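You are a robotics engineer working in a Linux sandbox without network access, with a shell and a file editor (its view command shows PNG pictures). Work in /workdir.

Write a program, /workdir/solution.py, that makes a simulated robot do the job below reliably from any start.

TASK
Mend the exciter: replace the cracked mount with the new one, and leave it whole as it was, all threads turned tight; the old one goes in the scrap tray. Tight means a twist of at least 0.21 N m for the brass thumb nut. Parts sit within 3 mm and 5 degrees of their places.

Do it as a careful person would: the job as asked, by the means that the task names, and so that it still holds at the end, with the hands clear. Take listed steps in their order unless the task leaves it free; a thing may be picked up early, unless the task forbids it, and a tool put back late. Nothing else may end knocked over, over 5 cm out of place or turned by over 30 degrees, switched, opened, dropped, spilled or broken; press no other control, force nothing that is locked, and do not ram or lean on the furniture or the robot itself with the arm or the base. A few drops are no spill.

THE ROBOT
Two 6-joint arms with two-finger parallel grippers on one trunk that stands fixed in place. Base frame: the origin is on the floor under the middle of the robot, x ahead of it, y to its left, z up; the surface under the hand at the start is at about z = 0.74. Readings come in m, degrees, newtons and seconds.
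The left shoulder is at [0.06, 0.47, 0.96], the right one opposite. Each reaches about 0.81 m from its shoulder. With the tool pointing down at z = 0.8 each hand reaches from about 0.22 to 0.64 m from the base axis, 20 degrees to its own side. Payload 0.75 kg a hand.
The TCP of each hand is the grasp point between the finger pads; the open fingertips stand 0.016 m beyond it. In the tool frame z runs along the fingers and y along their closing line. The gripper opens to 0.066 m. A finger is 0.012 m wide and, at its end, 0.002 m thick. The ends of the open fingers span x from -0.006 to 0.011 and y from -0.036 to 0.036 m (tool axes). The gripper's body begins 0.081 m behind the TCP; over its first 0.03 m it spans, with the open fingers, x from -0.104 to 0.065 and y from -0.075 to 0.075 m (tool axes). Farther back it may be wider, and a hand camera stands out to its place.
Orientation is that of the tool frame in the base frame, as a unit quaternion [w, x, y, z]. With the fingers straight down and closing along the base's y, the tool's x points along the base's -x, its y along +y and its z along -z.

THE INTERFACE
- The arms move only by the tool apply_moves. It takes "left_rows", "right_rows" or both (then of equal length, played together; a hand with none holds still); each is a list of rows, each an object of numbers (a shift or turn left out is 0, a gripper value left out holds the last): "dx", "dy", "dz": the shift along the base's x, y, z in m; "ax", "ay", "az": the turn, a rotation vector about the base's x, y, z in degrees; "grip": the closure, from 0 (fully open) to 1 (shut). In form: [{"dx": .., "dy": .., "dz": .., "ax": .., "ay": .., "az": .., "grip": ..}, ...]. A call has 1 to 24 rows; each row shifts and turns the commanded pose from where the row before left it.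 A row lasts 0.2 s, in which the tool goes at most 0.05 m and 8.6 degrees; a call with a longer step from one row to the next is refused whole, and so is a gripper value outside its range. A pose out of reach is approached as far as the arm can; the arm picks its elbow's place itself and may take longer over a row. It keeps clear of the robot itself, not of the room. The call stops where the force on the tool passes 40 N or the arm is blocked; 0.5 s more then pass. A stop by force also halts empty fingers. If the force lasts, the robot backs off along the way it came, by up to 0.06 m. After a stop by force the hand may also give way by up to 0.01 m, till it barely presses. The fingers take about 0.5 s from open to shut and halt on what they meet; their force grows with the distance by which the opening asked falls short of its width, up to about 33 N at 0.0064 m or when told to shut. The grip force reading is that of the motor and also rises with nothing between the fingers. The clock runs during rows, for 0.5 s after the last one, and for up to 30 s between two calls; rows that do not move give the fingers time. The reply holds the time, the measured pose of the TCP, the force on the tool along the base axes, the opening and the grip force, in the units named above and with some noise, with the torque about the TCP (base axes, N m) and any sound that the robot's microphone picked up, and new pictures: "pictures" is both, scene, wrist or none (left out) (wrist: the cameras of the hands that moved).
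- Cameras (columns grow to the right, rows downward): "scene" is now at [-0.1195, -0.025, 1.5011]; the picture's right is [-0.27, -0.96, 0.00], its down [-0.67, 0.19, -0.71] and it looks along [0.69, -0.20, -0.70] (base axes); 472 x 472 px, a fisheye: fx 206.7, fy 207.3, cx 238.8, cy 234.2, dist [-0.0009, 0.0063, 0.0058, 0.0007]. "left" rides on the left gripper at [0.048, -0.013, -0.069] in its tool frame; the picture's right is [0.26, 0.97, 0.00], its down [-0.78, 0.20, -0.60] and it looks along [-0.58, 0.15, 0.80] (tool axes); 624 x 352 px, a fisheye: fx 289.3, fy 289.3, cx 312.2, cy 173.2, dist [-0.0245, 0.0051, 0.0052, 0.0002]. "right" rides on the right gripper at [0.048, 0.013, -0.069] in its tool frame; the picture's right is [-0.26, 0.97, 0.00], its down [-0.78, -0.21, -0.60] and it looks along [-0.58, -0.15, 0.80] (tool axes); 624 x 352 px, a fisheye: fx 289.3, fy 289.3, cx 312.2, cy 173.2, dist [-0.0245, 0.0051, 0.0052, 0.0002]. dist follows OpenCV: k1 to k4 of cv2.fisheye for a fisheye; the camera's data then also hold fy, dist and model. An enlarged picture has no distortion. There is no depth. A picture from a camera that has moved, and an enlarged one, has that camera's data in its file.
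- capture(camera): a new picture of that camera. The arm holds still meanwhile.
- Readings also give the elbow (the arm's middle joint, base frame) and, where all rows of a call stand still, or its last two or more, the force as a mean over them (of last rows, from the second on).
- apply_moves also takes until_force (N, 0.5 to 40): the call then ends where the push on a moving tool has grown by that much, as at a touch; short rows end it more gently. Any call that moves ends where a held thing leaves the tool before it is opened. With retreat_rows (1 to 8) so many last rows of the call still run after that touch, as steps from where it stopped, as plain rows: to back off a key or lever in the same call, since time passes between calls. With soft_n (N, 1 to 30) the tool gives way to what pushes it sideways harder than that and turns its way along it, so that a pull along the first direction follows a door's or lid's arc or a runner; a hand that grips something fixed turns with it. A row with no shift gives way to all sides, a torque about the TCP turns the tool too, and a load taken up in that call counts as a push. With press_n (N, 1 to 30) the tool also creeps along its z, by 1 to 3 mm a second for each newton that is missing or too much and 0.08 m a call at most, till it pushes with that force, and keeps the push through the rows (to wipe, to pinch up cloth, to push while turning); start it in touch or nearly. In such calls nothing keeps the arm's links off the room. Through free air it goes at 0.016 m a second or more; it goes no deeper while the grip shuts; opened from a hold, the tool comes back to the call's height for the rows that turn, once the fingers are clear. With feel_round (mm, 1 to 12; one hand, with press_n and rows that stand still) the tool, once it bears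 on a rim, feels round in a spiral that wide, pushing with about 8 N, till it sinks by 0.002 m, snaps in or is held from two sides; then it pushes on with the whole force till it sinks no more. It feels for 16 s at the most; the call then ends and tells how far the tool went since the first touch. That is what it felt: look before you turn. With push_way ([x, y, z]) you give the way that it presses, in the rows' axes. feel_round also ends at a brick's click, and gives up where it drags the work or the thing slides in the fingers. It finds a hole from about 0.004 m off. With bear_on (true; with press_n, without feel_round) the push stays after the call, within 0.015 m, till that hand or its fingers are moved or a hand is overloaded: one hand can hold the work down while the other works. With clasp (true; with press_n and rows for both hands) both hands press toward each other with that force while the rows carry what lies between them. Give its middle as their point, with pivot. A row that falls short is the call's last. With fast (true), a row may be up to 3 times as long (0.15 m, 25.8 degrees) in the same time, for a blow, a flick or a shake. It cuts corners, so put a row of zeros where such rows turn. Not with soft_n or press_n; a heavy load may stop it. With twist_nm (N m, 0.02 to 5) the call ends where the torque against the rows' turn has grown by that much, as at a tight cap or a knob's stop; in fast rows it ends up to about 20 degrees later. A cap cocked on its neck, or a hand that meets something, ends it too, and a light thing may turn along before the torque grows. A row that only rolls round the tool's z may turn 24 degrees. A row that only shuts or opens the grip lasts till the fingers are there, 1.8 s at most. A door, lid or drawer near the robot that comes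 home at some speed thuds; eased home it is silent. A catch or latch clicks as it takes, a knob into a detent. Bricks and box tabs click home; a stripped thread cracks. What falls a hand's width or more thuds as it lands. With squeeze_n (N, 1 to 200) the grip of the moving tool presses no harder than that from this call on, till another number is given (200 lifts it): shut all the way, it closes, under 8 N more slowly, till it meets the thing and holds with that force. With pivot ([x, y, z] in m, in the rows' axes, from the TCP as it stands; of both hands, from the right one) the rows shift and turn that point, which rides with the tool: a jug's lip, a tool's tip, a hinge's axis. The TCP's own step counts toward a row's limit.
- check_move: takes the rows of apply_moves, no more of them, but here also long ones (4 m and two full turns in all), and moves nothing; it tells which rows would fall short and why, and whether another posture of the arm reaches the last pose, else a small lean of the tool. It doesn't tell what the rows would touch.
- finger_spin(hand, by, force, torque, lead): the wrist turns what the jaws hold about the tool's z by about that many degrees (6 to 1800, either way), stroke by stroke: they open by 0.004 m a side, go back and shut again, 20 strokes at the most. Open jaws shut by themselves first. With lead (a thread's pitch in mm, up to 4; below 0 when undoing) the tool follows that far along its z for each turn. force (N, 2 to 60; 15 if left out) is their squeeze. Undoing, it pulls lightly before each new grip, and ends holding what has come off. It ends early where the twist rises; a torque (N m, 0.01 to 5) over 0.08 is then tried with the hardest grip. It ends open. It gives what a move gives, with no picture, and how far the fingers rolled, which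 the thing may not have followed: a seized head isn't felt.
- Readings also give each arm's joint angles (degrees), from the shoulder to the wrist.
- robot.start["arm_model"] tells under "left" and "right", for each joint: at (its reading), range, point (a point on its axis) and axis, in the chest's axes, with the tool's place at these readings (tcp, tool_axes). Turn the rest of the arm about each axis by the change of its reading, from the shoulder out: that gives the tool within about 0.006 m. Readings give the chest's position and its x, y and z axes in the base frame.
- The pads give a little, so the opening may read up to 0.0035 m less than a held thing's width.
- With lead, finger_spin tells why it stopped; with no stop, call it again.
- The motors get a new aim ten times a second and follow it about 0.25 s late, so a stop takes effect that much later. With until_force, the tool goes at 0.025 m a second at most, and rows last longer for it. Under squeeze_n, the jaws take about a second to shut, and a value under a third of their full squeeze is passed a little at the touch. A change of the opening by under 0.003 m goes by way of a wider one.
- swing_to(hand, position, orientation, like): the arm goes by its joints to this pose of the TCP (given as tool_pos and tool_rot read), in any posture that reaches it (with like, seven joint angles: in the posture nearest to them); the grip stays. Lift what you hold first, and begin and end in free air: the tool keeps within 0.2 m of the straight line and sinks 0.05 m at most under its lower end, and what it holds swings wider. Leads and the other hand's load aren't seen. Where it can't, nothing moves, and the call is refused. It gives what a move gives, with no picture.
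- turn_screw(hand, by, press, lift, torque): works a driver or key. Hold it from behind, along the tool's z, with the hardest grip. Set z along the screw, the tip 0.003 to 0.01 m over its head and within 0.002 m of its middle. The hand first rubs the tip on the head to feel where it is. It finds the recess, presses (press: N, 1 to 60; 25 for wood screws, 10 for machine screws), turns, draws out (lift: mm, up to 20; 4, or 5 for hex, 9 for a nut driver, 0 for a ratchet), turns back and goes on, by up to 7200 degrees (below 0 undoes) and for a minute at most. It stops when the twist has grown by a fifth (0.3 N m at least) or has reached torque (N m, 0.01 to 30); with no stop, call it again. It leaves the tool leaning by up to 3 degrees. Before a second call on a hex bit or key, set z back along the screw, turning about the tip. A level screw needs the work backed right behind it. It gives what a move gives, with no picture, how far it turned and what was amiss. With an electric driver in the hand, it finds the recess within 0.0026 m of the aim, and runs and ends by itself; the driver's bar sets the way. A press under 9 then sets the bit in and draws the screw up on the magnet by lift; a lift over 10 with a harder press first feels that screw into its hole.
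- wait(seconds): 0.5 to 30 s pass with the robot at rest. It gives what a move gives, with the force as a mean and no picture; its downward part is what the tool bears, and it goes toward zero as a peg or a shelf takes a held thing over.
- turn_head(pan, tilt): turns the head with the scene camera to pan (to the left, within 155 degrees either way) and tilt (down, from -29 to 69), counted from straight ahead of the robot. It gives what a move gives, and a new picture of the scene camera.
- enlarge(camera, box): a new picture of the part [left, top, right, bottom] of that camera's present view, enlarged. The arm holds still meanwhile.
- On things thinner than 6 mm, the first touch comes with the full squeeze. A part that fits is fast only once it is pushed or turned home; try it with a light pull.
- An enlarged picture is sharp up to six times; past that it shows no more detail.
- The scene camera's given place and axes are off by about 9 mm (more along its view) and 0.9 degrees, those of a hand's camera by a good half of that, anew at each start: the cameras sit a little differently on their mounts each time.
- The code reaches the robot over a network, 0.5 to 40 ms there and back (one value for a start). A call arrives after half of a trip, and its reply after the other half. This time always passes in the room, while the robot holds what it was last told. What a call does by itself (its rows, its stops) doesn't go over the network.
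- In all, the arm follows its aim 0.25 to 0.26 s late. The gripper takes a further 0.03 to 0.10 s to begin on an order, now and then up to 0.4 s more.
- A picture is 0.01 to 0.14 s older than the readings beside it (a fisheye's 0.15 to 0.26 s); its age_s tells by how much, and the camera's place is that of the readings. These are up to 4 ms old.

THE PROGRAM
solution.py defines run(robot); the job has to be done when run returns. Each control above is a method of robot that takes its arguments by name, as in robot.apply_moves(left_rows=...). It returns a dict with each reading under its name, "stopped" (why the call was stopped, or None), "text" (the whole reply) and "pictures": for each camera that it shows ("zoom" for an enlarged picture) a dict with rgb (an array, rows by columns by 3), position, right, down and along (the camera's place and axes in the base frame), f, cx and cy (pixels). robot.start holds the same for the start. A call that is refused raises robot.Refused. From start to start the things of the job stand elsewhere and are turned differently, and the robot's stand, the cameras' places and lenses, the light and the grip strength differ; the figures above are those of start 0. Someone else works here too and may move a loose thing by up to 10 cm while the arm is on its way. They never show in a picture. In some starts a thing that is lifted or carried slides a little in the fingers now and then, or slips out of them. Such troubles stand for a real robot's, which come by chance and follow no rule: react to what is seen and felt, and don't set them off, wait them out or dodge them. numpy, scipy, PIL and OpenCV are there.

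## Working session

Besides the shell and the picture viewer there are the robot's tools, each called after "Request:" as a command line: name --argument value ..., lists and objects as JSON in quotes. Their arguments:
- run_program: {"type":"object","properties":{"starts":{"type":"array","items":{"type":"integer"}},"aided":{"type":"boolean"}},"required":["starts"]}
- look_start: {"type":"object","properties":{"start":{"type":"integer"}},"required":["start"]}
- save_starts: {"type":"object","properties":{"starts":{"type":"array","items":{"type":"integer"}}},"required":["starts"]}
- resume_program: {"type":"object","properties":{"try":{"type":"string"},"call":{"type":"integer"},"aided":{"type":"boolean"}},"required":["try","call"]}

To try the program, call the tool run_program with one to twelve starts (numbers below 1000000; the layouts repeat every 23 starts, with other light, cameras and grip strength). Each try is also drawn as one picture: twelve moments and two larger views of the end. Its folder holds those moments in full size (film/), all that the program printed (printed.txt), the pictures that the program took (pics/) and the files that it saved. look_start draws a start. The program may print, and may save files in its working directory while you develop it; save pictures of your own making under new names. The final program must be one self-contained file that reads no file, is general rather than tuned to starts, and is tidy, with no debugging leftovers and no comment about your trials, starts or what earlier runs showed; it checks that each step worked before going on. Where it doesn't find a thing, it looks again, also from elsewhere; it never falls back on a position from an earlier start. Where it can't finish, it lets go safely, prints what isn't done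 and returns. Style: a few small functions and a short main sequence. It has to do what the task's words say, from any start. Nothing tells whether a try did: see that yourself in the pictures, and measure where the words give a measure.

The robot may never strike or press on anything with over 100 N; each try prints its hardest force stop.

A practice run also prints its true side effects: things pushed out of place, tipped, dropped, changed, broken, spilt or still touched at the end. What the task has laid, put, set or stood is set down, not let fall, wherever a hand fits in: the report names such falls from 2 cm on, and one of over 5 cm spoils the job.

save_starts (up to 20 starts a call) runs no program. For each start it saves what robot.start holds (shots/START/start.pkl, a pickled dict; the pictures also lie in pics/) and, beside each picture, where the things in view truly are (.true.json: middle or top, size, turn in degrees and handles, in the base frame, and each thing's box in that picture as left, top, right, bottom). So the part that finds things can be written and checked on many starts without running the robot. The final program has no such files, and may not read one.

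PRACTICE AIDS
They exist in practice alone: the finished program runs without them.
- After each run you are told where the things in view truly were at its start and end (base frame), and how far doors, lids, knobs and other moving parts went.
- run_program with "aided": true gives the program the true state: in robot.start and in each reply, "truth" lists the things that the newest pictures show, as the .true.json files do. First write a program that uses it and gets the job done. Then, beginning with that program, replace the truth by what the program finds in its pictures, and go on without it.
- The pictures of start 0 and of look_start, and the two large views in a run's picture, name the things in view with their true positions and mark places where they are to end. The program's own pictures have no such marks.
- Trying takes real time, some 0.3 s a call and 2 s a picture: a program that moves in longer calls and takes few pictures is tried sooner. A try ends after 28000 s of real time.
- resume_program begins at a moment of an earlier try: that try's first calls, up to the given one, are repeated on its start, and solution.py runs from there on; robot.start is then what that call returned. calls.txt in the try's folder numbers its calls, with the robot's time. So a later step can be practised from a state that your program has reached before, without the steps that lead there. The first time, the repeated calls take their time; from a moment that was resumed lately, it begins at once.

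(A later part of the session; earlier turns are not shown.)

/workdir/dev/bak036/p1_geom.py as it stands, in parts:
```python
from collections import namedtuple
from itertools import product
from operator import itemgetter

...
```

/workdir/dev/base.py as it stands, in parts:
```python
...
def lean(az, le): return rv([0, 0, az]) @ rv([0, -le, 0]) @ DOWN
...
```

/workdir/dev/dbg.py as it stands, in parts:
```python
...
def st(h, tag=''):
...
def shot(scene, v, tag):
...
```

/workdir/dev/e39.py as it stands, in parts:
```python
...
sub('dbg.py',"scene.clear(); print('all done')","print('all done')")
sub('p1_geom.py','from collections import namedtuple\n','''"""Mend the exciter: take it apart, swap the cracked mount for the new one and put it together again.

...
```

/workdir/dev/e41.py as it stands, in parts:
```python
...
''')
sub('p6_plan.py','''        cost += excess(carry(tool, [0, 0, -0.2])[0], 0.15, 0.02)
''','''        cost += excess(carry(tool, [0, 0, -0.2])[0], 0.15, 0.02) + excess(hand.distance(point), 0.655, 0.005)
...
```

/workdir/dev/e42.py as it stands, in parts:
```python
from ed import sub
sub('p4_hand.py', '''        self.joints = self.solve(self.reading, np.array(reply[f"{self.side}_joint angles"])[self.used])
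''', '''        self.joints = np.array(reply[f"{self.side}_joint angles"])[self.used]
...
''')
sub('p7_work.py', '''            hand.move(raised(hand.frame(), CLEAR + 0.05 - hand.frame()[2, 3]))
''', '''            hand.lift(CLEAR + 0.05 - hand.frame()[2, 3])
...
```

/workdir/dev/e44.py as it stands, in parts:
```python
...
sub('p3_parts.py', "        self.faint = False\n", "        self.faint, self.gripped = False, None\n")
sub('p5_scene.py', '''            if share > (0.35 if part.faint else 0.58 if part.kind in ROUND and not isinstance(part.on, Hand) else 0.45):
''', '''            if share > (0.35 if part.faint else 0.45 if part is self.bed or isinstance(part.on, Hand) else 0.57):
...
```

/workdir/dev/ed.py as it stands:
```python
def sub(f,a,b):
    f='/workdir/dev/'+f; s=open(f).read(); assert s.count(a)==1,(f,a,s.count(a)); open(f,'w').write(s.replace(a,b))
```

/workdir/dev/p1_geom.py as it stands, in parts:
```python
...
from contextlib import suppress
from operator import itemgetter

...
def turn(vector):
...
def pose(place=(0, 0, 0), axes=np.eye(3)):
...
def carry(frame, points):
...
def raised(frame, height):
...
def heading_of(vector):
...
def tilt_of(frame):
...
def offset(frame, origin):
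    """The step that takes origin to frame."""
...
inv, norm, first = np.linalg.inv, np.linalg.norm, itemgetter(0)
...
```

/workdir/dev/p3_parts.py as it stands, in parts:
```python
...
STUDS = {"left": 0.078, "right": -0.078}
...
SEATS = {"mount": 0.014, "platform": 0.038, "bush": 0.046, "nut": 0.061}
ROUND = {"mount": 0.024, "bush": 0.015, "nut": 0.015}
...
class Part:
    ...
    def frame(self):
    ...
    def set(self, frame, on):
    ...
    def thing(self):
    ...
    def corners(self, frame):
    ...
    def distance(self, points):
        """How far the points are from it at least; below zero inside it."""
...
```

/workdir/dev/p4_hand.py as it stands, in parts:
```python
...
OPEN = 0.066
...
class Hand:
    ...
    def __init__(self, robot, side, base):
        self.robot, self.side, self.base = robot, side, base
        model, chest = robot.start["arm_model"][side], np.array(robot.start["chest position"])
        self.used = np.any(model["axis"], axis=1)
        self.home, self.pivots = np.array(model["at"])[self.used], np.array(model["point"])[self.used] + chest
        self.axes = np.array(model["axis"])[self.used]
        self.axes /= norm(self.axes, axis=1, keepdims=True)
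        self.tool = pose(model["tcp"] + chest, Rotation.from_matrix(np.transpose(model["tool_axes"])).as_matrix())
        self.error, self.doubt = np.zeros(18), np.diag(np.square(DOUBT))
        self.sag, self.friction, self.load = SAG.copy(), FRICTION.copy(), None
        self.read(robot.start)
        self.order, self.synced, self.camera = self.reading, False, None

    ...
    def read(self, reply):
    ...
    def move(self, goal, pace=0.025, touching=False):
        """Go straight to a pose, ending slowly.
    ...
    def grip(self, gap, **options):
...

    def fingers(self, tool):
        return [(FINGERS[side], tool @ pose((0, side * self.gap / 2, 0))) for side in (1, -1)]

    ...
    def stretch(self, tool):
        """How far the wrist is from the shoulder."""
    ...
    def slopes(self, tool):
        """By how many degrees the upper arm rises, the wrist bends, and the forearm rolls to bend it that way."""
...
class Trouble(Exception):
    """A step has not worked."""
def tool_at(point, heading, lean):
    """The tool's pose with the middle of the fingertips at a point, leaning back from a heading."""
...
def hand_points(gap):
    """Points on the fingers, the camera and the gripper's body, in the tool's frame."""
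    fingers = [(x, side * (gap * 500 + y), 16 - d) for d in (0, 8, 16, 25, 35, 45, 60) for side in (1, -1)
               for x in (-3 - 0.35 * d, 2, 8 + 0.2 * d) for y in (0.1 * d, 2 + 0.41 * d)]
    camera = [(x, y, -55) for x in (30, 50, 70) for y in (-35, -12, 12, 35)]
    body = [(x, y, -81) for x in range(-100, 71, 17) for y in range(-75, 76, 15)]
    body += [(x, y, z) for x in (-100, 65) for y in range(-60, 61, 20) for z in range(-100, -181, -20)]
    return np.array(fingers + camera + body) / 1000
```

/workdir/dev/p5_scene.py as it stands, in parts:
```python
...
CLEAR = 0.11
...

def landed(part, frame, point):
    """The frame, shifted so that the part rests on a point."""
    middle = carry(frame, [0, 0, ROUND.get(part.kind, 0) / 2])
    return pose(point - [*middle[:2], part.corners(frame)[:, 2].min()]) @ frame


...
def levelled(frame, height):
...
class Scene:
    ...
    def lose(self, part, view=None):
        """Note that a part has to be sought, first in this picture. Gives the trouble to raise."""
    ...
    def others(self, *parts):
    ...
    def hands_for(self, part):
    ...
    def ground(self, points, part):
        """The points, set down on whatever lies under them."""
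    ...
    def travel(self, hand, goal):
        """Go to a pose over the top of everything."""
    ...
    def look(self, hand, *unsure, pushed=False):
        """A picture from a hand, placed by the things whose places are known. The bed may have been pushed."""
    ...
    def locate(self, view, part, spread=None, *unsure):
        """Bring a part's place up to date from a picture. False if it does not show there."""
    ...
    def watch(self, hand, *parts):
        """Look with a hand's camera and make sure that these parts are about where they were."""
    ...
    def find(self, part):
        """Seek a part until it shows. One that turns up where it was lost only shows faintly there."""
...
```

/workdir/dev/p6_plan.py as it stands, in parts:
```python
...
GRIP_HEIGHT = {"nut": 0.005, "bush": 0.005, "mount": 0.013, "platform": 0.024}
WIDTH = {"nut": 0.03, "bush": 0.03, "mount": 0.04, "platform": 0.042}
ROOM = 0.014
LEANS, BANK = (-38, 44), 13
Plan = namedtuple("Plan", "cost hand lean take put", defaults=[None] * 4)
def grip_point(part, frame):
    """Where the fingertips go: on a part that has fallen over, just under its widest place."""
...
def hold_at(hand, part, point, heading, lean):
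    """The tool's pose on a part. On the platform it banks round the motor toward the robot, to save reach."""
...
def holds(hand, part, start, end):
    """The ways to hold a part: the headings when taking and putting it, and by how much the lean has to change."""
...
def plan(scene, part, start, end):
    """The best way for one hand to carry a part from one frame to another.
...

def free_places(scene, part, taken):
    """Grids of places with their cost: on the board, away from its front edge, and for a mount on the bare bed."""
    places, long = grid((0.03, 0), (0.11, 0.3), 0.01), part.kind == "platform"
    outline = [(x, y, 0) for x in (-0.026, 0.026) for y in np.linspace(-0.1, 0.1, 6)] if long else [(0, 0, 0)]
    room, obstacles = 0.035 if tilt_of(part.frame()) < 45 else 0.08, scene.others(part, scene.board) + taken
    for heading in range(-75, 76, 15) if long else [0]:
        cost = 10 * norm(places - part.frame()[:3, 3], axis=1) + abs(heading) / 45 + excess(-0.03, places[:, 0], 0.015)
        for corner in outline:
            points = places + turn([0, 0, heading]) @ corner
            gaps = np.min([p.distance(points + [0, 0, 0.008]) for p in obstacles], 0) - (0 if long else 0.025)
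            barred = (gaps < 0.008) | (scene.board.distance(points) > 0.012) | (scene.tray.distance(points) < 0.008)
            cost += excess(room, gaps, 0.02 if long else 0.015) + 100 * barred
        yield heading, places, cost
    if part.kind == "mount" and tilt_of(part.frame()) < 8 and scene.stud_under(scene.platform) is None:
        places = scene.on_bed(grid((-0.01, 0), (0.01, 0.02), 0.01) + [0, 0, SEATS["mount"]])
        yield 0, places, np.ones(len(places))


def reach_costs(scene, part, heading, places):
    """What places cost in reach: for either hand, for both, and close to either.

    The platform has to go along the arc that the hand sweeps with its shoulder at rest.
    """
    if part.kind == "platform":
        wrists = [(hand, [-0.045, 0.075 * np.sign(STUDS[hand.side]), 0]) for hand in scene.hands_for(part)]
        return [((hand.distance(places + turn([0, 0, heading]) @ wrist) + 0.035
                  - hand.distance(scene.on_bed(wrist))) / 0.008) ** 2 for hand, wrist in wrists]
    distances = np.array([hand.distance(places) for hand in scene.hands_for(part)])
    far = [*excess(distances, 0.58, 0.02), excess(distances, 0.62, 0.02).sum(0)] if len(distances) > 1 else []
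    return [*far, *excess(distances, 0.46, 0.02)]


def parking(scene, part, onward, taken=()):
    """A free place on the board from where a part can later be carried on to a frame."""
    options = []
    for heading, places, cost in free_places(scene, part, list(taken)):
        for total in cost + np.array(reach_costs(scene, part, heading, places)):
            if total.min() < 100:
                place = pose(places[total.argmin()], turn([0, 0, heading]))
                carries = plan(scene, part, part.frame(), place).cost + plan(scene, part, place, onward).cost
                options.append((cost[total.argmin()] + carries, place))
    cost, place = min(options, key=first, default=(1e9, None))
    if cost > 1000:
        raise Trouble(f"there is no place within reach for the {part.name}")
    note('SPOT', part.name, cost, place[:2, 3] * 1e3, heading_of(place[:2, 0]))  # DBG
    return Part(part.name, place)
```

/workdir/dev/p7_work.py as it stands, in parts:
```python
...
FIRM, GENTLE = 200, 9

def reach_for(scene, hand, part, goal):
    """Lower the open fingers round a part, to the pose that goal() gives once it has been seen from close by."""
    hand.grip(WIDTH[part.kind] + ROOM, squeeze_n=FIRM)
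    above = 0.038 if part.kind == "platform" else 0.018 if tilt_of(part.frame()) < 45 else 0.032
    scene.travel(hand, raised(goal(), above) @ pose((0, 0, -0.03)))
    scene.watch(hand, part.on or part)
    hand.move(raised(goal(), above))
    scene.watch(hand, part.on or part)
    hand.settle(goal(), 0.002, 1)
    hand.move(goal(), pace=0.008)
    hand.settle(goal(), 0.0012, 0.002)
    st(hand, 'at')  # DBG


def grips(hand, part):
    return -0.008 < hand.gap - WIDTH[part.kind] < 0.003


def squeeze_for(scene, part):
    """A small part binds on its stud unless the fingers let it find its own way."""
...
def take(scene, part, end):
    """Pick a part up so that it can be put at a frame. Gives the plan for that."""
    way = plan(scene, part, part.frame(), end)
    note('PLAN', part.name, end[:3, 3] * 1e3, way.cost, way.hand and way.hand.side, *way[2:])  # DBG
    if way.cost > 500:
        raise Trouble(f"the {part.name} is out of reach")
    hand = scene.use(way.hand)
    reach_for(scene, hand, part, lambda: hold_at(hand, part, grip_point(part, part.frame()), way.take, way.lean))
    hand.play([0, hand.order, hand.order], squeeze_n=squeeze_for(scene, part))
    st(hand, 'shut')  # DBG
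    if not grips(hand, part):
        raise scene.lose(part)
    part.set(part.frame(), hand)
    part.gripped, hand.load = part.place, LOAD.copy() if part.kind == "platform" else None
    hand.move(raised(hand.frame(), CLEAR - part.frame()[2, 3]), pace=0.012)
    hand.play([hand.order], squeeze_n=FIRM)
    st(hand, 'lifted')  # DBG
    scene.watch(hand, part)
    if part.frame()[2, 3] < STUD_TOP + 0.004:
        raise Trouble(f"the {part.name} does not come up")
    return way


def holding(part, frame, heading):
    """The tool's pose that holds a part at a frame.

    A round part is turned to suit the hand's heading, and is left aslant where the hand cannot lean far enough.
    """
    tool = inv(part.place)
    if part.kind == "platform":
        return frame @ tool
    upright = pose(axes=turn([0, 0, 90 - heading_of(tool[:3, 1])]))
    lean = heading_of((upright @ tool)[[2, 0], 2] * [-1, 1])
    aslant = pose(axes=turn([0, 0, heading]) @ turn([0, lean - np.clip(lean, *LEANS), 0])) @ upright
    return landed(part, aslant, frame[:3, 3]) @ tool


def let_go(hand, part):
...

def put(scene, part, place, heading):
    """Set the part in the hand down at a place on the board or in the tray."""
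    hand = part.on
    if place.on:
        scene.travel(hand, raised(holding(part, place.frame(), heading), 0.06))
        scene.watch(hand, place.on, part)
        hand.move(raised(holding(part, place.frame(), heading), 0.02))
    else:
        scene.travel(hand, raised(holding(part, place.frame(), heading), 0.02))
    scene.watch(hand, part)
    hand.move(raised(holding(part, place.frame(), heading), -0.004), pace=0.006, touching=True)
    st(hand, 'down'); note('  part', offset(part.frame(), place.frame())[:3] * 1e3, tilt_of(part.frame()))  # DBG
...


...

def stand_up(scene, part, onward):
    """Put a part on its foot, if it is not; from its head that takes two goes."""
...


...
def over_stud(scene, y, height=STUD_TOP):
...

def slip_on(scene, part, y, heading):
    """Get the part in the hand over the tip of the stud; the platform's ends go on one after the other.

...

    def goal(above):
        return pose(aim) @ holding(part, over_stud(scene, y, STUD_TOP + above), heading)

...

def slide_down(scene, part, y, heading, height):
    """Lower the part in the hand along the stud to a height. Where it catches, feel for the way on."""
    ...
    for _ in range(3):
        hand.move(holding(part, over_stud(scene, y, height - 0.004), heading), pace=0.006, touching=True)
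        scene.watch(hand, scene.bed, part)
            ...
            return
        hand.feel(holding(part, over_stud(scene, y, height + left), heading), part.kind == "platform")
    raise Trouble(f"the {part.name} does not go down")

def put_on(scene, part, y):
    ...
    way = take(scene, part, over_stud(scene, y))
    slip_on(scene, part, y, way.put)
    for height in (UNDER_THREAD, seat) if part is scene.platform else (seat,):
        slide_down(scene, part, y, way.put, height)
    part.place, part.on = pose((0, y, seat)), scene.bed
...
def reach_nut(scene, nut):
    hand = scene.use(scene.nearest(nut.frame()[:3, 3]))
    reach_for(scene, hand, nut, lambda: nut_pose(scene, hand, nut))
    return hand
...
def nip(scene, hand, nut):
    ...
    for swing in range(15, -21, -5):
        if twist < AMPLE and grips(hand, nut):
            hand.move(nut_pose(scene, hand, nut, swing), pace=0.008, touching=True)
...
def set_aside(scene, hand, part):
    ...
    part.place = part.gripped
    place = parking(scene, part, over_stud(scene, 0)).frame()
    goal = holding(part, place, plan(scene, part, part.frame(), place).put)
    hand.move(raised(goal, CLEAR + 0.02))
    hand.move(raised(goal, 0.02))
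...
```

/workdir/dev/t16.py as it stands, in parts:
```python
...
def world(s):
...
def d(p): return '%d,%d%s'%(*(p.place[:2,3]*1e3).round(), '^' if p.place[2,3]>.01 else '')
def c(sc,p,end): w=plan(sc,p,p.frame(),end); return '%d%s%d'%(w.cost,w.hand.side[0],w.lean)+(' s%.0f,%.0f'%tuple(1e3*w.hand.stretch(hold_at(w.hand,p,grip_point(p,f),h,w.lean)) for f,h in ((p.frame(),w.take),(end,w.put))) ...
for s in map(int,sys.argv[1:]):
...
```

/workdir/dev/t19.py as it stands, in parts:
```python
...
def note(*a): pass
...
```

```bash
cd /workdir/dev; cat > t21.py <<'E'
# Monte Carlo of standing fallen parts up, offline
import sys, time
src=open('t16.py').read().split('for s in map')[0]; exec(src)
rng=np.random.default_rng(int(sys.argv[1]))
def clearance(sc,p,hand,pt,heading,lean):
    tool=hold_at(hand,p,pt,heading,lean); P=carry(tool,hand_points(WIDTH[p.kind]+ROOM))
    return min(q.distance(P).min() for q in sc.others(p))*1e3, hand.stretch(raised(tool,max(.03,CLEAR-pt[2])))*1e3
bad=0
for it in range(int(sys.argv[2])):
    s=int(rng.integers(20)); sc,bed=world(s); k=int(rng.integers(2)); p=sc.nuts[k]; y=list(STUDS.values())[k]
    c0=np.array([0,y,0]) if rng.random()<.5 else parking(sc,p,over_stud(sc,y)).place[:3,3]
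    while True:
        pt=sc.ground((c0+rng.normal(size=3)*.06)[None],p)[0]
        tilt=90 if rng.random()<.7 else 180
        fr=landed(p,pose(axes=turn([0,0,rng.uniform(0,360)])@turn([0,tilt,0])),pt)
        if pt[2]<.02 and min(q.distance(p.corners(fr)+[0,0,.001]).min() for q in sc.others(p))>0: break
    p.set(fr,None); line='%2d %s %d,%d t%d h%d:'%(s,p.name[0],*(pt[:2]*1e3),tilt,heading_of(fr[:2,2])); t=time.time(); flag=''
    for n in range(6):
        if tilt_of(p.frame())<8: break
        try: pl=parking(sc,p,over_stud(sc,y))
        except Trouble: line+=' NOPLACE'; flag='<<<<'; break
        w=plan(sc,p,p.frame(),pl.place)
        best=None
        for takes,puts,change in holds(w.hand,p,p.frame(),pl.place):
            later=np.clip(w.lean+change,*LEANS); left=w.lean+change-later
            if (takes is None or abs(takes[0]-w.take)<1e-6) and (best is None or abs(left)<abs(best[1])): best=later,left
        later,left=best
        a=clearance(sc,p,w.hand,grip_point(p,p.frame()),w.take,w.lean); b=clearance(sc,p,w.hand,grip_point(p,raised(pl.place,.007)),w.put,later)
        line+=' [%s c%d l%d>%d left%d d%.0f/%.0f s%d/%d @%s]'%(w.hand.side[0],w.cost,w.lean,later,left,a[0],b[0],a[1],b[1],d(pl))
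        if min(a[0],b[0])<1 or max(a[1],b[1])>598 or w.cost>500: flag='<<<<'
        L=abs(left); p.set(pl.place if L<50 else landed(p,pose(axes=turn([0,0,w.put])@turn([0,(90 if L<112 else 180)*np.sign(left),0])),pl.place[:3,3]),None)
    else: flag='<<<<'
    bad+=bool(flag); print(line,'%.0fs'%(time.time()-t),flag,flush=True)
print('bad',bad)
E
(python t21.py 1 40 > o1.txt &  python t21.py 2 40 > o2.txt; wait); cat o1.txt | cut -c1-210; tail -n1 o2.txt
```

```text
 9 r 99,-248 t90 h-62: [r c19 l-17>44 left28 d9/8 s575/524 @130,-240] 4s 
 5 l 17,181 t90 h-76: [l c21 l-10>44 left35 d10/8 s565/445 @50,220] 2s 
 2 l -16,155 t180 h-99: [l c20 l44>-38 left-98 d-0/9 s441/547 @-30,260] [l c12 l30>-38 left-21 d8/9 s428/556 @-20,260] 11s <<<<
 5 r 122,-39 t90 h165: NOPLACE 2s <<<<
 7 l -73,139 t180 h-176: [l c52 l44>-38 left-98 d-0/9 s454/599 @-60,190] [l c26 l-24>44 left21 d9/8 s486/463 @90,290] 16s <<<<
13 r 49,-174 t180 h68: [r c51 l37>-38 left-104 d0/-0 s474/586 @-60,-150] [r c30 l-24>44 left21 d6/8 s473/466 @120,-300] 11s <<<<
11 r 52,-142 t180 h169: [r c53 l44>-38 left-97 d-0/-0 s476/586 @-60,-150] [r c30 l-24>44 left21 d6/8 s473/466 @120,-300] 8s <<<<
12 l -42,106 t90 h-57: [l c33 l-10>44 left35 d2/8 s554/459 @40,220] 4s 
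13 r 0,-145 t90 h47: [r c59 l-3>44 left42 d3/8 s582/466 @120,-300] 5s 
18 r 54,-223 t90 h-12: [r c50 l-3>44 left42 d10/8 s583/466 @120,-300] 5s 
 9 l -37,91 t90 h-4: [l c165 l-3>44 left42 d-1/8 s634/462 @60,270] 6s <<<<
13 r 79,-48 t90 h0: [r c456 l-3>44 left42 d3/8 s698/466 @120,-300] 4s <<<<
 7 l -68,133 t90 h-86: [l c47 l-3>44 left42 d9/8 s578/463 @90,290] 6s 
 7 l -63,100 t90 h27: [l c93 l-3>44 left42 d-3/8 s595/463 @90,290] 7s <<<<
17 r 62,-199 t90 h67: [r c87 l-3>44 left42 d6/8 s607/473 @120,-300] 4s <<<<
 7 r 53,-182 t90 h51: [r c29 l-10>44 left35 d10/8 s581/528 @130,-240] 3s 
14 r -68,-122 t180 h-118: [r c47 l-24>44 left111 d1/8 s543/528 @130,-220] [r c82 l-3>44 left42 d10/8 s604/525 @130,-230] 5s <<<<
13 r 95,-294 t90 h-144: [r c34 l23>-38 left-28 d8/-0 s491/586 @-60,-150] 5s <<<<
 0 l -3,131 t90 h-26: [l c219 l-3>44 left42 d-7/8 s633/438 @10,220] 7s <<<<
 0 r 37,-26 t180 h-118: [r c116 l37>-38 left-104 d-5/9 s545/614 @90,-300] [r c27 l-24>44 left21 d9/8 s501/482 @130,-290] 7s <<<<
10 r -46,-37 t90 h-152: [l c17 l-24>44 left21 d7/8 s548/455 @50,220] 3s 
 9 r 28,-158 t90 h70: [r c34 l-10>44 left35 d-3/8 s562/527 @130,-230] 3s <<<<
19 l 12,114 t90 h62: [l c15 l30>-38 left-21 d6/9 s560/546 @0,300] 3s 
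 9 l 49,14 t90 h57: [r c271 l-3>44 left42 d-3/8 s662/530 @130,-220] 5s <<<<
 6 l 80,-3 t180 h-7: [l c137 l44>-38 left-98 d-6/9 s567/554 @10,300] [l c12 l30>-38 left-21 d8/9 s434/554 @10,300] 6s <<<<
 8 l 7,169 t90 h171: [l c25 l23>-38 left-28 d8/9 s452/586 @50,300] 3s 
 1 r 68,-43 t180 h168: [r c92 l44>-38 left-98 d-6/1 s577/587 @-60,-150] [r c29 l-24>44 left21 d6/8 s474/465 @130,-300] 11s <<<<
 8 l 44,-4 t90 h126: [l c85 l23>-38 left-28 d-11/9 s579/586 @50,300] 4s <<<<
11 r 46,-149 t90 h158: [r c47 l-17>44 left28 d2/8 s561/466 @120,-300] 5s 
 8 l 54,187 t90 h-168: [l c25 l30>-38 left-21 d8/9 s480/586 @50,300] 3s 
15 l -20,138 t90 h-157: [l c32 l37>-38 left-14 d-2/9 s496/565 @-40,200] 5s <<<<
15 r 104,-67 t90 h-153: [r c72 l30>-38 left-21 d-1/-1 s566/577 @-50,-150] 3s <<<<
10 l -67,146 t180 h79: [l c20 l-38>44 left98 d1/8 s537/455 @50,220] [l c36 l-10>44 left35 d10/8 s587/453 @50,230] 10s <<<<
 4 l -25,183 t90 h-160: [l c11 l30>-38 left-21 d8/9 s443/546 @0,300] 2s 
 7 r 42,-103 t90 h-70: [r c15 l-24>44 left21 d9/8 s553/531 @130,-230] 4s 
14 r 106,-223 t90 h-38: [r c47 l-10>44 left35 d10/8 s595/525 @130,-230] 4s 
19 l 17,113 t90 h59: [l c17 l-24>44 left21 d9/8 s572/415 @10,220] 3s 
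12 l 153,174 t90 h-79: [l c374 l-3>44 left42 d10/8 s686/459 @70,220] 3s <<<<
 1 r 89,-133 t90 h9: [r c227 l-3>44 left42 d10/8 s656/465 @130,-300] 4s <<<<
 1 l -26,193 t180 h129: [l c20 l-31>44 left104 d1/8 s558/419 @10,220] [l c20 l-10>44 left35 d10/8 s550/415 @10,230] 5s 
bad 23
bad 30
```

```bash
cd /workdir/dev; cat > e43.py <<'E'
from ed import sub
s=open('p6_plan.py').read()
a=s.index('LEANS, BANK'); b=s.index('def free_places')
s=s[:a]+'''LEANS, BANK = np.linspace(-38, 44, 13), 13
# The tilts at which a part is let go, and their costs: up to 50 degrees it tips on to its foot, up to 110 on its side.
ASLANT = [4, 8, 25, 45, 55, 105, 115], [0, 3, 3, 10, 38, 42, 80]
Hold = namedtuple("Hold", "cost heading lean")
Plan = namedtuple("Plan", "cost hand width take put rest", defaults=[None] * 5)


def grip_point(part, frame):
    """Where the fingertips go: on a part that has fallen over, just under its widest place."""
    if not fallen(part, frame):
        return carry(frame, [0, 0, GRIP_HEIGHT[part.kind]])
    widest = carry(frame, [0, 0, 0.0095 if part.kind == "nut" else ROUND[part.kind] / 2])
    return np.r_[widest[:2], max(widest[2] - 0.004, part.corners(frame)[:, 2].min() + 0.0055)]


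def hold_at(hand, part, point, heading, lean):
    """The tool's pose on a part. On the platform it banks round the motor toward the robot, to save reach."""
    bank = turn([0, 0, heading]) @ [BANK * np.sign(STUDS[hand.side]) * (part.kind == "platform"), 0, 0]
    middle = point + [0, 0, 0.01]
    return pose(middle, turn(bank)) @ pose(-middle) @ tool_at(point, heading, lean)


def excess(value, limit, scale):
    return (np.maximum(value - limit, 0) / scale) ** 2


def crowding(things, points):
    """What it costs that the hand comes near to things, or low beside the board, where others may stand."""
    gaps = np.array([thing.distance(points).min() for thing in things])
    beside = (np.abs(points[:, 1]) > 0.36) & (points[:, 2] < 0.06)
    return np.sum(excess(0.012, gaps, 0.004) + excess(0.0015, gaps, 0.00025)) + 8 * beside.any()


def stance(scene, hand, part, width, point, lean, headings):
    """The best hold at a point with a lean, from these headings or from any: in easy reach and clear of things."""
    points, bearing, options = hand_points(width + ROOM), hand.bearing(point), []
    reach, span = 0.535 if part.kind == "platform" else 0.56, 90 if fallen(part, part.frame()) else 60
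    near = [thing for thing in scene.others(part) if thing.distance(point[None])[0] < 0.25]
    for heading in headings or bearing + np.arange(-span, span + 1, 15):
        tool, swing = hold_at(hand, part, point, heading, lean), abs((heading - bearing + 180) % 360 - 180)
        _, bend, roll = hand.slopes(tool)
        stretch = hand.stretch(raised(tool, max(0.03, CLEAR - point[2])))
        cost = abs(lean - 18) / 10 + (swing / 45) ** 2 + excess(swing, 110, 3) + excess(25, bend, 4)
        cost += excess(roll, 80, 4) + excess(stretch, reach, 0.007) + excess(stretch, 0.592, 0.0005)
        cost += excess(carry(tool, [0, 0, -0.2])[0], 0.15, 0.02) + excess(hand.distance(point), 0.655, 0.005)
        options.append(Hold(cost + (crowding(near, carry(tool, points)) if cost < 500 else 0), heading, lean))
    return min(options)


def holds(hand, part, start, end):
    """The ways to hold a part: its width in the fingers, the choices of headings to take it, and those to put it.

    A part on its side can be held across its rim or from face to face.
    """
    width, axis = WIDTH[part.kind], heading_of(start[:2, 2])
    if part.kind == "platform":
        take, put = (heading_of(frame[:3, 0]) - 90 * np.sign(STUDS[hand.side]) for frame in (start, end))
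        return [(width, [[take]], [put])]
    if not 8 < tilt_of(start) < 172:
        return [(width, [None], None)]
    faces = [(ROUND[part.kind], [[axis - 90, axis + 90]], None)]
    return [(width, [[axis], [axis + 180]], None)] + faces * int(75 < tilt_of(start) < 105)


def plan(scene, part, start, end):
    """The best way for one hand to carry a part from one frame to another.

    The hand rights a tilted part by changing its lean. Where it cannot lean so far, the part needs another go.
    """
    plans, tilted = [Plan(1e9)], part.kind in ROUND and tilt_of(start) > 8
    leans = LEANS if tilted else range(10, 36, 5)
    points = grip_point(part, start), grip_point(part, raised(end, 0.007 * fallen(part, start)))
    for hand in [hand for hand in scene.hands_for(part) if hand.distance(np.array(points)).max() < 0.72]:
        for width, choices, headings in holds(hand, part, start, end):
            takes = [stance(scene, hand, part, width, points[0], lean, each) for each in choices for lean in leans]
            puts = [stance(scene, hand, part, width, points[1], lean, headings) for lean in leans]
            for take, put in product(takes, puts) if tilted else zip(takes, puts):
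                tools = [hold_at(hand, part, point, *hold[1:]) for point, hold in zip(points, (take, put))]
                rest = tools[1] @ inv(tools[0]) @ start if tilted else end
                cost = take.cost + put.cost + np.interp(tilt_of(rest), *ASLANT)
                if part.kind == "platform":
                    rise = hand.slopes(tools[1])[0] - hand.slopes(tools[0])[0]
                    cost += excess(rise, -1, 0.8) if end[2, 3] > SEATS["platform"] else excess(rise, 0, 1.6)
                plans.append(Plan(cost, hand, width, take, put, rest))
    return min(plans, key=first)


def settled(part, rest, place):
    """How a part will lie at a place once it is let go in the attitude rest."""
    tilt = 90 * np.searchsorted([50, 110], tilt_of(rest))
    axes = turn([0, 0, heading_of(rest[:2, 2])]) @ turn([0, tilt, 0])
    return landed(part, pose(axes=axes), place[:3, 3]) if tilt else place


'''+s[b:]
open('p6_plan.py','w').write(s)
sub('p6_plan.py','0.035 if tilt_of(part.frame()) < 45 else 0.08,','0.08 if fallen(part, part.frame()) else 0.035,')
sub('p6_plan.py','''    far = [*excess(distances, 0.58, 0.02), excess(distances, 0.62, 0.02).sum(0)] if len(distances) > 1 else []
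    return [*far, *excess(distances, 0.46, 0.02)]
''','''    if part.on in scene.hands or fallen(part, part.frame()):
        return [cost for limit in (0.42, 0.47, 0.52, 0.56) for cost in excess(distances, limit, 0.012)]
    return [*excess(distances, 0.58, 0.02), excess(distances, 0.62, 0.02).sum(0), *excess(distances, 0.46, 0.02)]


def journey(scene, part, place, onward):
    """The cost of carrying a part to a place, of standing it up there if it is left lying, and of carrying it on."""
    way = plan(scene, part, part.frame(), place)
    lying = place if way.hand is None else settled(part, way.rest, place)
    again = plan(scene, part, lying, place).cost if lying is not place else 0
    return way.cost + again + plan(scene, part, place, onward).cost
''')
sub('p6_plan.py','''                carries = plan(scene, part, part.frame(), place).cost + plan(scene, part, place, onward).cost
                options.append((cost[total.argmin()] + carries, place))
''','''                options.append((cost[total.argmin()] + journey(scene, part, place, onward), place))
''')
sub('p1_geom.py','from operator','from itertools import product\nfrom operator')
sub('p5_scene.py','def landed(','''def fallen(part, frame):
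    return part.kind in ROUND and tilt_of(frame) > 45


def landed(''')
sub('p4_hand.py','for d in (0, 8, 16, 25, 35, 45, 60)','for d in (*range(0, 40, 4), 45, 60)')
E
python e43.py; sed -i 's/w.lean)+/w.take.lean)+/; s/hold_at(w.hand,p,grip_point(p,f),h,w.lean)/hold_at(w.hand,p,grip_point(p,f),*h[1:])/' t16.py
python - <<'E'
s=open('/workdir/dev/t21.py').read()
a=s.index('        best=None'); b=s.index("    else: flag")
s=s[:a]+'''        a=clearance(sc,p,w,grip_point(p,p.frame()),w.take); b=clearance(sc,p,w,grip_point(p,raised(pl.place,.007)),w.put)
        line+=' [%s%s c%d l%d>%d t%d d%.0f/%.0f s%d/%d @%s]'%(w.hand.side[0],'F'*(w.width<.02),w.cost,w.take.lean,w.put.lean,tilt_of(w.rest),a[0],b[0],a[1],b[1],d(pl))
        if min(a[0],b[0])<1 or max(a[1],b[1])>598 or w.cost>500: flag='<<<<'
        p.set(settled(p,w.rest,pl.place),None)
'''+s[b:]
s=s.replace('''def clearance(sc,p,hand,pt,heading,lean):
    tool=hold_at(hand,p,pt,heading,lean); P=carry(tool,hand_points(WIDTH[p.kind]+ROOM))''','''def clearance(sc,p,w,pt,h):
    hand=w.hand; tool=hold_at(hand,p,pt,*h[1:]); P=carry(tool,hand_points(w.width+ROOM))''')
open('/workdir/dev/t21.py','w').write(s)
E
(timeout 560 python t21.py 1 40 > o1.txt &  timeout 560 python t21.py 2 40 > o2.txt; wait); cat o1.txt o2.txt | cut -c1-210
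```

```text
 9 r 99,-248 t90 h-62: [r c22 l-10>37 t42 d10/8 s569/548 @120,-270] 10s 
 5 l 17,181 t90 h-76: [l c16 l-10>44 t35 d10/8 s564/445 @50,220] 12s 
 2 l -16,155 t180 h-99: [l c60 l44>-31 t104 d1/9 s441/565 @-30,240] [l c13 l44>-17 t28 d7/10 s385/558 @-20,240] 30s 
 5 r 122,-39 t90 h165: [rF c480 l44>16 t90 d7/10 s600/501 @90,-300] [r c18 l-31>30 t28 d8/9 s568/486 @110,-300] 31s <<<<
 7 l -73,139 t180 h-176: [l c60 l37>-38 t104 d2/9 s443/552 @-40,190] [l c16 l-31>30 t28 d8/9 s550/487 @80,300] 46s 
13 r 49,-174 t180 h68: [r c82 l37>-38 t104 d2/9 s458/567 @80,-300] [r c19 l-31>30 t28 d6/9 s565/481 @110,-300] 28s 
11 r 52,-142 t180 h169: [r c78 l37>-38 t104 d1/9 s548/568 @80,-300] [r c19 l-31>30 t28 d6/9 s565/481 @110,-300] 29s 
12 l -42,106 t90 h-57: [l c21 l-3>44 t42 d5/8 s533/459 @40,220] 14s 
13 r 0,-145 t90 h47: [r c39 l3>44 t48 d6/2 s557/485 @110,-300] 14s 
18 r 54,-223 t90 h-12: [r c34 l-3>44 t42 d10/8 s582/456 @110,-300] 12s 
 9 l -37,91 t90 h-4: [l c45 l23>16 t96 d7/10 s560/493 @30,300] [l c23 l-3>44 t42 d10/3 s571/469 @50,300] 42s 
13 r 79,-48 t90 h0: [rF c92 l44>16 t89 d6/10 s593/499 @80,-300] [r c19 l-17>30 t42 d9/9 s561/481 @110,-300] 34s 
 7 l -68,133 t90 h-86: [l c26 l-3>44 t42 d9/8 s578/553 @80,300] 23s 
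 7 l -63,100 t90 h27: [l c72 l44>30 t103 d1/9 s569/450 @-40,190] [l c18 l-3>44 t42 d10/8 s559/553 @80,300] 59s <<<<
17 r 62,-199 t90 h67: [rF c44 l16>16 t89 d8/10 s558/507 @80,-300] [r c20 l-17>37 t35 d9/8 s569/472 @100,-300] 32s 
 7 r 53,-182 t90 h51: [r c20 l-3>44 t42 d10/5 s559/508 @120,-290] 13s 
14 r -68,-122 t180 h-118: [r c63 l44>-31 t104 d1/9 s368/552 @100,-300] [r c19 l-17>37 t35 d9/8 s548/516 @130,-300] 26s 
13 r 95,-294 t90 h-144: [r c26 l30>-31 t28 d8/7 s468/565 @80,-300] 15s 
 0 l -3,131 t90 h-26: [lF c59 l44>16 t89 d5/10 s580/472 @0,270] [l c17 l-17>44 t28 d9/8 s535/392 @-30,300] 39s 
16 l 46,94 t90 h54: [lF c278 l3>16 t89 d-2/10 s594/479 @40,220] [l c16 l-17>44 t28 d9/8 s541/438 @40,220] 34s <<<<
14 l 27,174 t90 h140: [l c15 l23>-38 t28 d8/9 s513/542 @20,290] 12s 
 0 l 123,-20 t90 h72: [r c66 l37>23 t103 d4/10 s579/468 @100,-300] [r c23 l-3>44 t42 d10/5 s572/507 @120,-300] 32s 
 8 r 123,-197 t90 h-146: [r c19 l30>-31 t28 d8/7 s528/565 @80,-300] 11s 
 9 r 62,-163 t180 h138: [r c65 l-38>37 t104 d2/8 s565/556 @100,-300] [r c19 l-17>37 t35 d9/8 s550/518 @130,-300] 26s 
13 r 96,-226 t90 h65: [r c42 l16>16 t89 d9/10 s558/499 @80,-300] [r c28 l-3>44 t42 d10/2 s577/485 @110,-300] 30s 
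15 r 71,-73 t180 h-153: [r c262 l16>16 t180 d-1/10 s590/504 @90,-300] [r c68 l-31>44 t104 d3/5 s570/434 @90,-300] [r c30 l-3>44 t42 d10/5 s581/555 @110,-300] 40s <<<<
17 r 4,-283 t90 h15: [r c141 l-10>37 t42 d-1/8 s547/472 @100,-300] 11s <<<<
15 l 53,173 t90 h-62: [l c34 l3>44 t48 d10/8 s578/436 @60,220] 15s 
10 l 67,27 t90 h140: NOPLACE 9s <<<<
19 l 2,153 t90 h108: [l c13 l37>-24 t28 d7/10 s439/560 @10,300] 20s 
 5 r 100,-32 t90 h138: [rF c601 l-38>16 t89 d-5/10 s573/501 @90,-300] [r c20 l-17>30 t42 d9/9 s564/486 @110,-300] 42s <<<<
10 l 47,139 t90 h-9: [lF c46 l23>16 t89 d8/10 s565/479 @30,210] [l c16 l-24>37 t28 d9/8 s543/443 @50,220] 32s 
 7 r 44,-175 t180 h69: [r c76 l37>-38 t104 d2/6 s408/562 @100,-300] [r c19 l-17>30 t42 d9/9 s555/479 @120,-300] 34s 
 9 r 124,-80 t90 h73: [r c47 l37>23 t103 d7/10 s558/462 @100,-300] [r c20 l-3>44 t42 d10/4 s566/475 @130,-300] 28s 
 8 l -17,143 t90 h169: [l c22 l37>-24 t28 d3/10 s405/561 @70,300] 20s 
16 r 60,-194 t90 h140: [r c38 l-10>44 t35 d2/8 s573/447 @110,-300] 13s 
 7 r 68,-297 t90 h93: [r c21 l-38>23 t28 d2/10 s549/487 @120,-300] 12s 
11 l 68,126 t180 h5: [l c62 l37>-38 t104 d2/9 s553/543 @60,290] [l c18 l-17>44 t28 d9/8 s537/507 @60,290] 32s 
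13 r 124,-226 t90 h27: [r c43 l23>16 t96 d8/10 s543/499 @80,-300] [r c28 l-3>44 t42 d10/2 s577/485 @110,-300] 31s 
```

```bash
cd /workdir/dev; mkdir -p /tmp/old; cp bak042/p*.py /tmp/old/; sed 's/w.take.lean)+/w.lean)+/; s/hold_at(w.hand,p,grip_point(p,f),\*h\[1:\])/hold_at(w.hand,p,grip_point(p,f),h,w.lean)/' t16.py > /tmp/old/t16.py; (cd /tmp/old; python t16.py $(seq 0 19) > /tmp/old/o.txt) & time python t16.py $(seq 0 19) > o1.txt; wait; paste -d'\n' /tmp/old/o.txt o1.txt | cut -c1-230
```

```text
Still running in the background as job /tmp/bash_jobs.1000/fb188d8320fb (pid 10509).
```

```bash
cd /workdir/dev; cat > e44.py <<'E'
from ed import sub
f='p7_work.py'
sub(f,'''def reach_for(scene, hand, part, goal):
    """Lower the open fingers round a part, to the pose that goal() gives once it has been seen from close by."""
    hand.grip(WIDTH[part.kind] + ROOM, squeeze_n=FIRM)
    above = 0.038 if part.kind == "platform" else 0.018 if tilt_of(part.frame()) < 45 else 0.032
''','''def reach_for(scene, hand, part, width, goal):
    """Lower the open fingers round a part, to the pose that goal() gives once it has been seen from close by."""
    hand.width = width
    hand.grip(width + ROOM, squeeze_n=FIRM)
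    above = 0.038 if part.kind == "platform" else 0.032 if fallen(part, part.frame()) else 0.018
''')
sub(f,'''def grips(hand, part):
    return -0.008 < hand.gap - WIDTH[part.kind] < 0.003


''','')
sub('p4_hand.py','''    def fingers(self, tool):''','''    def grips(self):
        """Whether the fingers have stopped at the width of what they were shut on."""
        return -0.008 < self.gap - self.width < 0.003

    def fingers(self, tool):''')
sub('p4_hand.py','self.order, self.synced, self.camera = self.reading, False, None','self.order, self.synced, self.camera, self.width = self.reading, False, None, OPEN')
sub(f,"way.hand and way.hand.side, *way[2:])","way.hand and (way.hand.side, round(way.width * 1e3), *np.round([*way.take[1:], *way.put[1:], tilt_of(way.rest)]).astype(int).tolist()))")
sub(f,'''    reach_for(scene, hand, part, lambda: hold_at(hand, part, grip_point(part, part.frame()), way.take, way.lean))
''','''    reach_for(scene, hand, part, way.width,
              lambda: hold_at(hand, part, grip_point(part, part.frame()), way.take.heading, way.take.lean))
''')
sub(f,'    if not grips(hand, part):\n        raise scene.lose','    if not hand.grips():\n        raise scene.lose')
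sub(f,'''def holding(part, frame, heading):
    """The tool's pose that holds a part at a frame.

    A round part is turned to suit the hand's heading, and is left aslant where the hand cannot lean far enough.
    """
    tool = inv(part.place)
    if part.kind == "platform":
        return frame @ tool
    upright = pose(axes=turn([0, 0, 90 - heading_of(tool[:3, 1])]))
    lean = heading_of((upright @ tool)[[2, 0], 2] * [-1, 1])
    aslant = pose(axes=turn([0, 0, heading]) @ turn([0, lean - np.clip(lean, *LEANS), 0])) @ upright
    return landed(part, aslant, frame[:3, 3]) @ tool
''','''def holding(part, frame, way):
    """The tool's pose that holds a part at a frame: a round one upright, or aslant if that is the plan."""
    tool = inv(part.place)
    if part.kind == "platform":
        return frame @ tool
    attitude = pose(axes=turn([0, 0, way.put.heading + 90 - heading_of(tool[:3, 1])]))
    if tilt_of(way.rest) > 6:
        attitude = tool_at(np.zeros(3), way.put.heading, way.put.lean) @ part.place
    return landed(part, attitude, frame[:3, 3]) @ tool
''')
sub(f,'    hand.grip(WIDTH[part.kind] + ROOM, squeeze_n=FIRM)\n    hand.move(raised(hand.frame(), 0.045','    hand.grip(hand.width + ROOM, squeeze_n=FIRM)\n    hand.move(raised(hand.frame(), 0.045')
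s=open(f).read()
a=s.index('def put('); b=s.index('def stand_up')
s=s[:a]+'''def put(scene, part, place, way):
    """Set the part in the hand down at a place on the board or in the tray."""
    hand = part.on

    def goal(above):
        return raised(holding(part, place.frame(), way), above)

    scene.travel(hand, goal(0.06 if place.on else 0.02))
    if place.on:
        scene.watch(hand, place.on, part)
        hand.move(goal(0.02))
    scene.watch(hand, part)
    hand.move(goal(-0.004), pace=0.006, touching=True)
    st(hand, 'down'); note('  part', offset(part.frame(), place.frame())[:3] * 1e3, tilt_of(part.frame()))  # DBG
    if part.corners(part.frame())[:, 2].min() > place.frame()[2, 3] + 0.008:
        raise Trouble(f"the {part.name} does not come down")
    tips = 12 < tilt_of(part.frame()) < 80
    part.set(settled(part, part.frame(), levelled(part.frame(), place.frame()[2, 3])), None)
    let_go(hand, part)
    view = scene.look(hand, part)
    shot(scene, view, 'put')  # DBG
    if tips or not scene.locate(view, part):
        scene.lose(part, view)
        scene.find(part)


def shift(scene, part, place):
    put(scene, part, place, take(scene, part, place.frame()))


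'''+s[b:]
s=s.replace('def slip_on(scene, part, y, heading)','def slip_on(scene, part, y, way)').replace('STUD_TOP + above), heading)','STUD_TOP + above), way)')
s=s.replace('def slide_down(scene, part, y, heading, height)','def slide_down(scene, part, y, way, height)').replace('height - 0.004), heading)','height - 0.004), way)').replace('height + left), heading)','height + left), way)')
s=s.replace('slip_on(scene, part, y, way.put)','slip_on(scene, part, y, way)').replace('slide_down(scene, part, y, way.put, height)','slide_down(scene, part, y, way, height)')
s=s.replace('reach_for(scene, hand, nut, lambda','reach_for(scene, hand, nut, WIDTH["nut"], lambda').replace('grips(hand, nut)','hand.grips()').replace('grips(hand, part)','hand.grips()')
open(f,'w').write(s)
sub(f,'''    place = parking(scene, part, over_stud(scene, 0)).frame()
    goal = holding(part, place, plan(scene, part, part.frame(), place).put)
''','''    place = parking(scene, part, over_stud(scene, 0) if part is scene.platform else part.frame()).frame()
    goal = holding(part, place, plan(scene, part, part.frame(), place))
''')
E
python e44.py; grep -n "heading\b" p7_work.py
```

```text
36:              lambda: hold_at(hand, part, grip_point(part, part.frame()), way.take.heading, way.take.lean))
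57:    attitude = pose(axes=turn([0, 0, way.put.heading + 90 - heading_of(tool[:3, 1])]))
59:        attitude = tool_at(np.zeros(3), way.put.heading, way.put.lean) @ part.place
```

```bash
cat /tmp/bash_jobs.1000/fb188d8320fb/std*
```

```text
real	11m34.923s
user	22m5.295s
sys	0m1.440s
 0 [0.495, -0.085] -90 |0,-150 8r15 |50,-150 10r15 |0,180 9l25 |50,240 13l25 |P 90,-230 3r20 s504,474/9r10 s490,533 |M 2r25 |M 2l25
 0 [0.495, -0.085] -90 |0,-150 8r15 |50,-150 11r15 |0,180 9l25 |50,240 13l25 |P 90,-230 3r20 s504,474/9r10 s490,533 |M 2r25 |M 2l25
 1 [0.494, 0.021] -92 |80,-200 6r15 |100,-270 9r15 |50,270 6l15 |-20,290 9l10 |P 60,180 8l25 s535,493/3l30 s477,530 |M -20,-20^ 0l20 3r20 |M 1l15
 1 [0.494, 0.021] -92 |80,-200 6r15 |100,-270 9r15 |50,270 6l15 |-20,290 9l10 |P 60,180 8l25 s535,493/3l30 s477,530 |M -20,-20^ 0l20 4r20 |M 1l15
 2 [0.493, -0.011] -91 |0,-150 7r15 |50,-150 10r10 |0,180 6l15 |70,200 9l15 |P 110,-210 5r30 s528,496/12r25 s505,544 |M -20,10^ 1l20 0r20 |M 0l20
 2 [0.493, -0.011] -91 |0,-150 8r15 |50,-150 11r10 |0,180 6l15 |70,200 9l15 |P 110,-210 5r30 s528,496/12r25 s505,544 |M -20,10^ 1l20 0r20 |M 0l20
 3 [0.495, 0.015] -90 |80,-210 6r15 |100,-280 9r15 |-30,160 6l15 |110,260 9l10 |P 80,180 10l25 s539,495/3l30 s478,533 |M -20,-10^ 0l20 2r25 |M 1l15
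 3 [0.495, 0.015] -90 |80,-210 6r15 |100,-280 9r15 |-30,160 6l15 |110,260 9l10 |P 80,180 10l25 s539,495/3l30 s478,533 |M -20,-10^ 0l20 2r25 |M 1l15
 4 [0.495, 0.015] -90 |80,-210 6r15 |100,-280 9r15 |-30,160 6l15 |110,260 9l10 |P 80,180 10l25 s539,495/3l30 s478,533 |M -20,20^ 1l20 3r30 |M 1l15
 4 [0.495, 0.015] -90 |80,-210 6r15 |100,-280 9r15 |-30,160 6l15 |110,260 9l10 |P 80,180 10l25 s539,495/3l30 s478,533 |M -20,20^ 1l20 3r30 |M 1l15
 5 [0.49, 0.025] -91 |80,-200 6r15 |100,-270 9r15 |-30,160 6l15 |110,260 9l10 |P 80,180 6l25 s529,488/4l30 s471,523 |M -20,-20^ 0l20 3r20 |M 0l15
 5 [0.49, 0.025] -91 |80,-200 6r15 |100,-270 9r15 |-30,160 6l15 |110,260 9l10 |P 80,180 6l25 s529,488/4l30 s471,523 |M -20,-20^ 0l20 4r20 |M 0l15
 6 [0.493, 0.014] -90 |80,-210 6r15 |100,-280 9r15 |-30,160 6l15 |110,260 9l10 |P 80,180 10l25 s538,494/3l30 s477,532 |M -20,-10^ 0l20 2r20 |M 1l15
 6 [0.493, 0.014] -90 |80,-210 6r15 |100,-280 9r15 |-30,160 6l15 |110,260 9l10 |P 80,180 10l25 s538,494/3l30 s477,532 |M -20,-10^ 0l20 2r20 |M 1l15
 7 [0.493, -0.077] -90 |0,-150 8r10 |90,-100 10r15 |0,180 8l25 |50,230 12l25 |P 80,-240 4r20 s507,477/6r10 s482,537 |M 2r25 |M 1l25
 7 [0.493, -0.077] -90 |0,-150 8r15 |50,-150 11r10 |0,180 8l25 |50,230 12l25 |P 90,-230 3r20 s507,474/7r10 s491,537 |M 2r25 |M 1l25
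 8 [0.492, 0.024] -90 |80,-210 6r15 |100,-280 9r15 |-30,160 6l15 |110,260 9l10 |P 80,180 7l25 s530,487/4l30 s470,524 |M -20,-20^ 0l20 4r20 |M 0l15
 8 [0.492, 0.024] -90 |80,-210 6r15 |100,-280 9r15 |-30,160 6l15 |110,260 9l10 |P 80,180 7l25 s530,487/4l30 s470,524 |M -20,-20^ 0l20 4r20 |M 0l15
 9 [0.499, -0.079] -92 |0,-150 8r10 |90,-100 10r15 |0,180 9l25 |40,240 13l25 |P 80,-240 5r25 s499,469/4r15 s474,528 |M 2r25 |M 3l25
 9 [0.499, -0.079] -92 |0,-150 8r10 |90,-100 10r15 |0,180 9l25 |40,240 13l25 |P 80,-240 5r25 s499,469/4r15 s474,528 |M 2r25 |M 3l25
10 [0.549, 0.152] -89 |70,250 8l25 |0,270 12l20 |110,300 6l15 |50,300 9l10 |P 40,170 2l15 s520,496/6l30 s443,501 |M -50,-150 3l25 7r30 |M 0l15
10 [0.549, 0.152] -89 |70,250 8l25 |0,270 12l20 |110,300 6l15 |50,300 9l10 |P 40,170 2l15 s520,496/6l30 s443,501 |M -50,-150 3l25 10r30 |M 0l15
11 [0.495, 0.015] -90 |80,-210 6r15 |100,-280 9r15 |-30,160 6l15 |110,260 9l10 |P 80,180 10l25 s539,495/3l30 s478,533 |M -20,20^ 1l20 3r30 |M 0l15
11 [0.495, 0.015] -90 |80,-210 6r15 |100,-280 9r15 |-30,160 6l15 |110,260 9l10 |P 80,180 10l25 s539,495/3l30 s478,533 |M -20,20^ 1l20 3r30 |M 0l15
12 [0.553, 0.139] -91 |70,260 8l25 |0,280 13l25 |100,300 6l15 |110,230 10l20 |P 30,170 3l15 s530,500/3l25 s464,520 |M -50,-150 4l30 6r25 |M 0l15
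12 [0.553, 0.139] -91 |70,260 8l25 |0,280 13l25 |100,300 7l15 |110,230 10l20 |P 30,170 3l15 s530,500/3l25 s464,520 |M -50,-150 4l30 8r25 |M 0l15
13 [0.495, 0.015] -90 |80,-210 6r15 |100,-280 9r15 |-30,160 6l15 |110,260 9l10 |P 80,180 10l25 s539,495/3l30 s478,533 |M -20,-10^ 0l20 2r25 |M 0l15
13 [0.495, 0.015] -90 |80,-210 6r15 |100,-280 9r15 |-30,160 6l15 |110,260 9l10 |P 80,180 10l25 s539,495/3l30 s478,533 |M -20,-10^ 0l20 2r25 |M 0l15
14 [0.49, -0.072] -91 |90,-100 7r15 |0,-150 10r10 |0,180 8l25 |50,230 12l25 |P 80,-240 5r25 s497,467/4r15 s472,526 |M 2r25 |M 2l25
14 [0.49, -0.072] -91 |90,-100 7r15 |0,-150 10r10 |0,180 8l25 |50,230 12l25 |P 80,-240 5r25 s497,467/4r15 s472,526 |M 2r25 |M 2l25
15 [0.494, -0.011] -89 |0,-150 8r10 |50,-150 10r10 |60,270 6l15 |130,300 9l15 |P 70,180 13l35 s534,483/5l35 s483,538 |M -20,10^ 1l20 0r20 |M 0l15
15 [0.494, -0.011] -89 |0,-150 8r10 |50,-150 11r10 |60,270 6l15 |130,300 9l15 |P 70,180 13l35 s534,483/5l35 s483,538 |M -20,10^ 1l20 0r20 |M 0l15
16 [0.491, 0.032] -92 |80,-210 6r15 |100,-280 9r15 |100,260 6l15 |30,300 9l10 |P 70,180 7l20 s537,497/2l25 s479,531 |M -20,-20^ 0l20 5r25 |M 1l15
16 [0.491, 0.032] -92 |80,-210 6r15 |100,-280 9r15 |100,260 6l15 |30,300 9l10 |P 70,180 7l20 s537,497/2l25 s479,531 |M -20,-20^ 0l20 5r25 |M 1l15
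17 [0.495, 0.023] -89 |80,-230 6r15 |100,-300 9r15 |-30,160 6l15 |110,260 9l10 |P 80,180 8l25 s533,488/3l30 s471,526 |M -20,-20^ 0l20 4r25 |M 0l15
17 [0.495, 0.023] -89 |80,-230 6r15 |100,-300 9r15 |-30,160 6l15 |110,260 9l10 |P 80,180 8l25 s533,488/3l30 s471,526 |M -20,-20^ 0l20 4r25 |M 0l15
18 [0.492, 0.024] -90 |80,-210 6r15 |100,-280 9r15 |-30,160 6l15 |110,260 9l10 |P 80,180 7l25 s530,487/4l30 s470,525 |M -20,-20^ 0l20 4r20 |M 1l15
18 [0.492, 0.024] -90 |80,-210 6r15 |100,-280 9r15 |-30,160 6l15 |110,260 9l10 |P 80,180 7l25 s530,487/4l30 s470,525 |M -20,-20^ 0l20 4r20 |M 1l15
19 [0.495, 0.015] -90 |80,-210 6r15 |100,-280 9r15 |-30,160 6l15 |110,260 9l10 |P 80,180 10l25 s539,495/3l30 s478,533 |M -20,20^ 1l20 3r30 |M 1l15
19 [0.495, 0.015] -90 |80,-210 6r15 |100,-280 9r15 |-30,160 6l15 |110,260 9l10 |P 80,180 10l25 s539,495/3l30 s478,533 |M -20,20^ 1l20 3r30 |M 1l15
```

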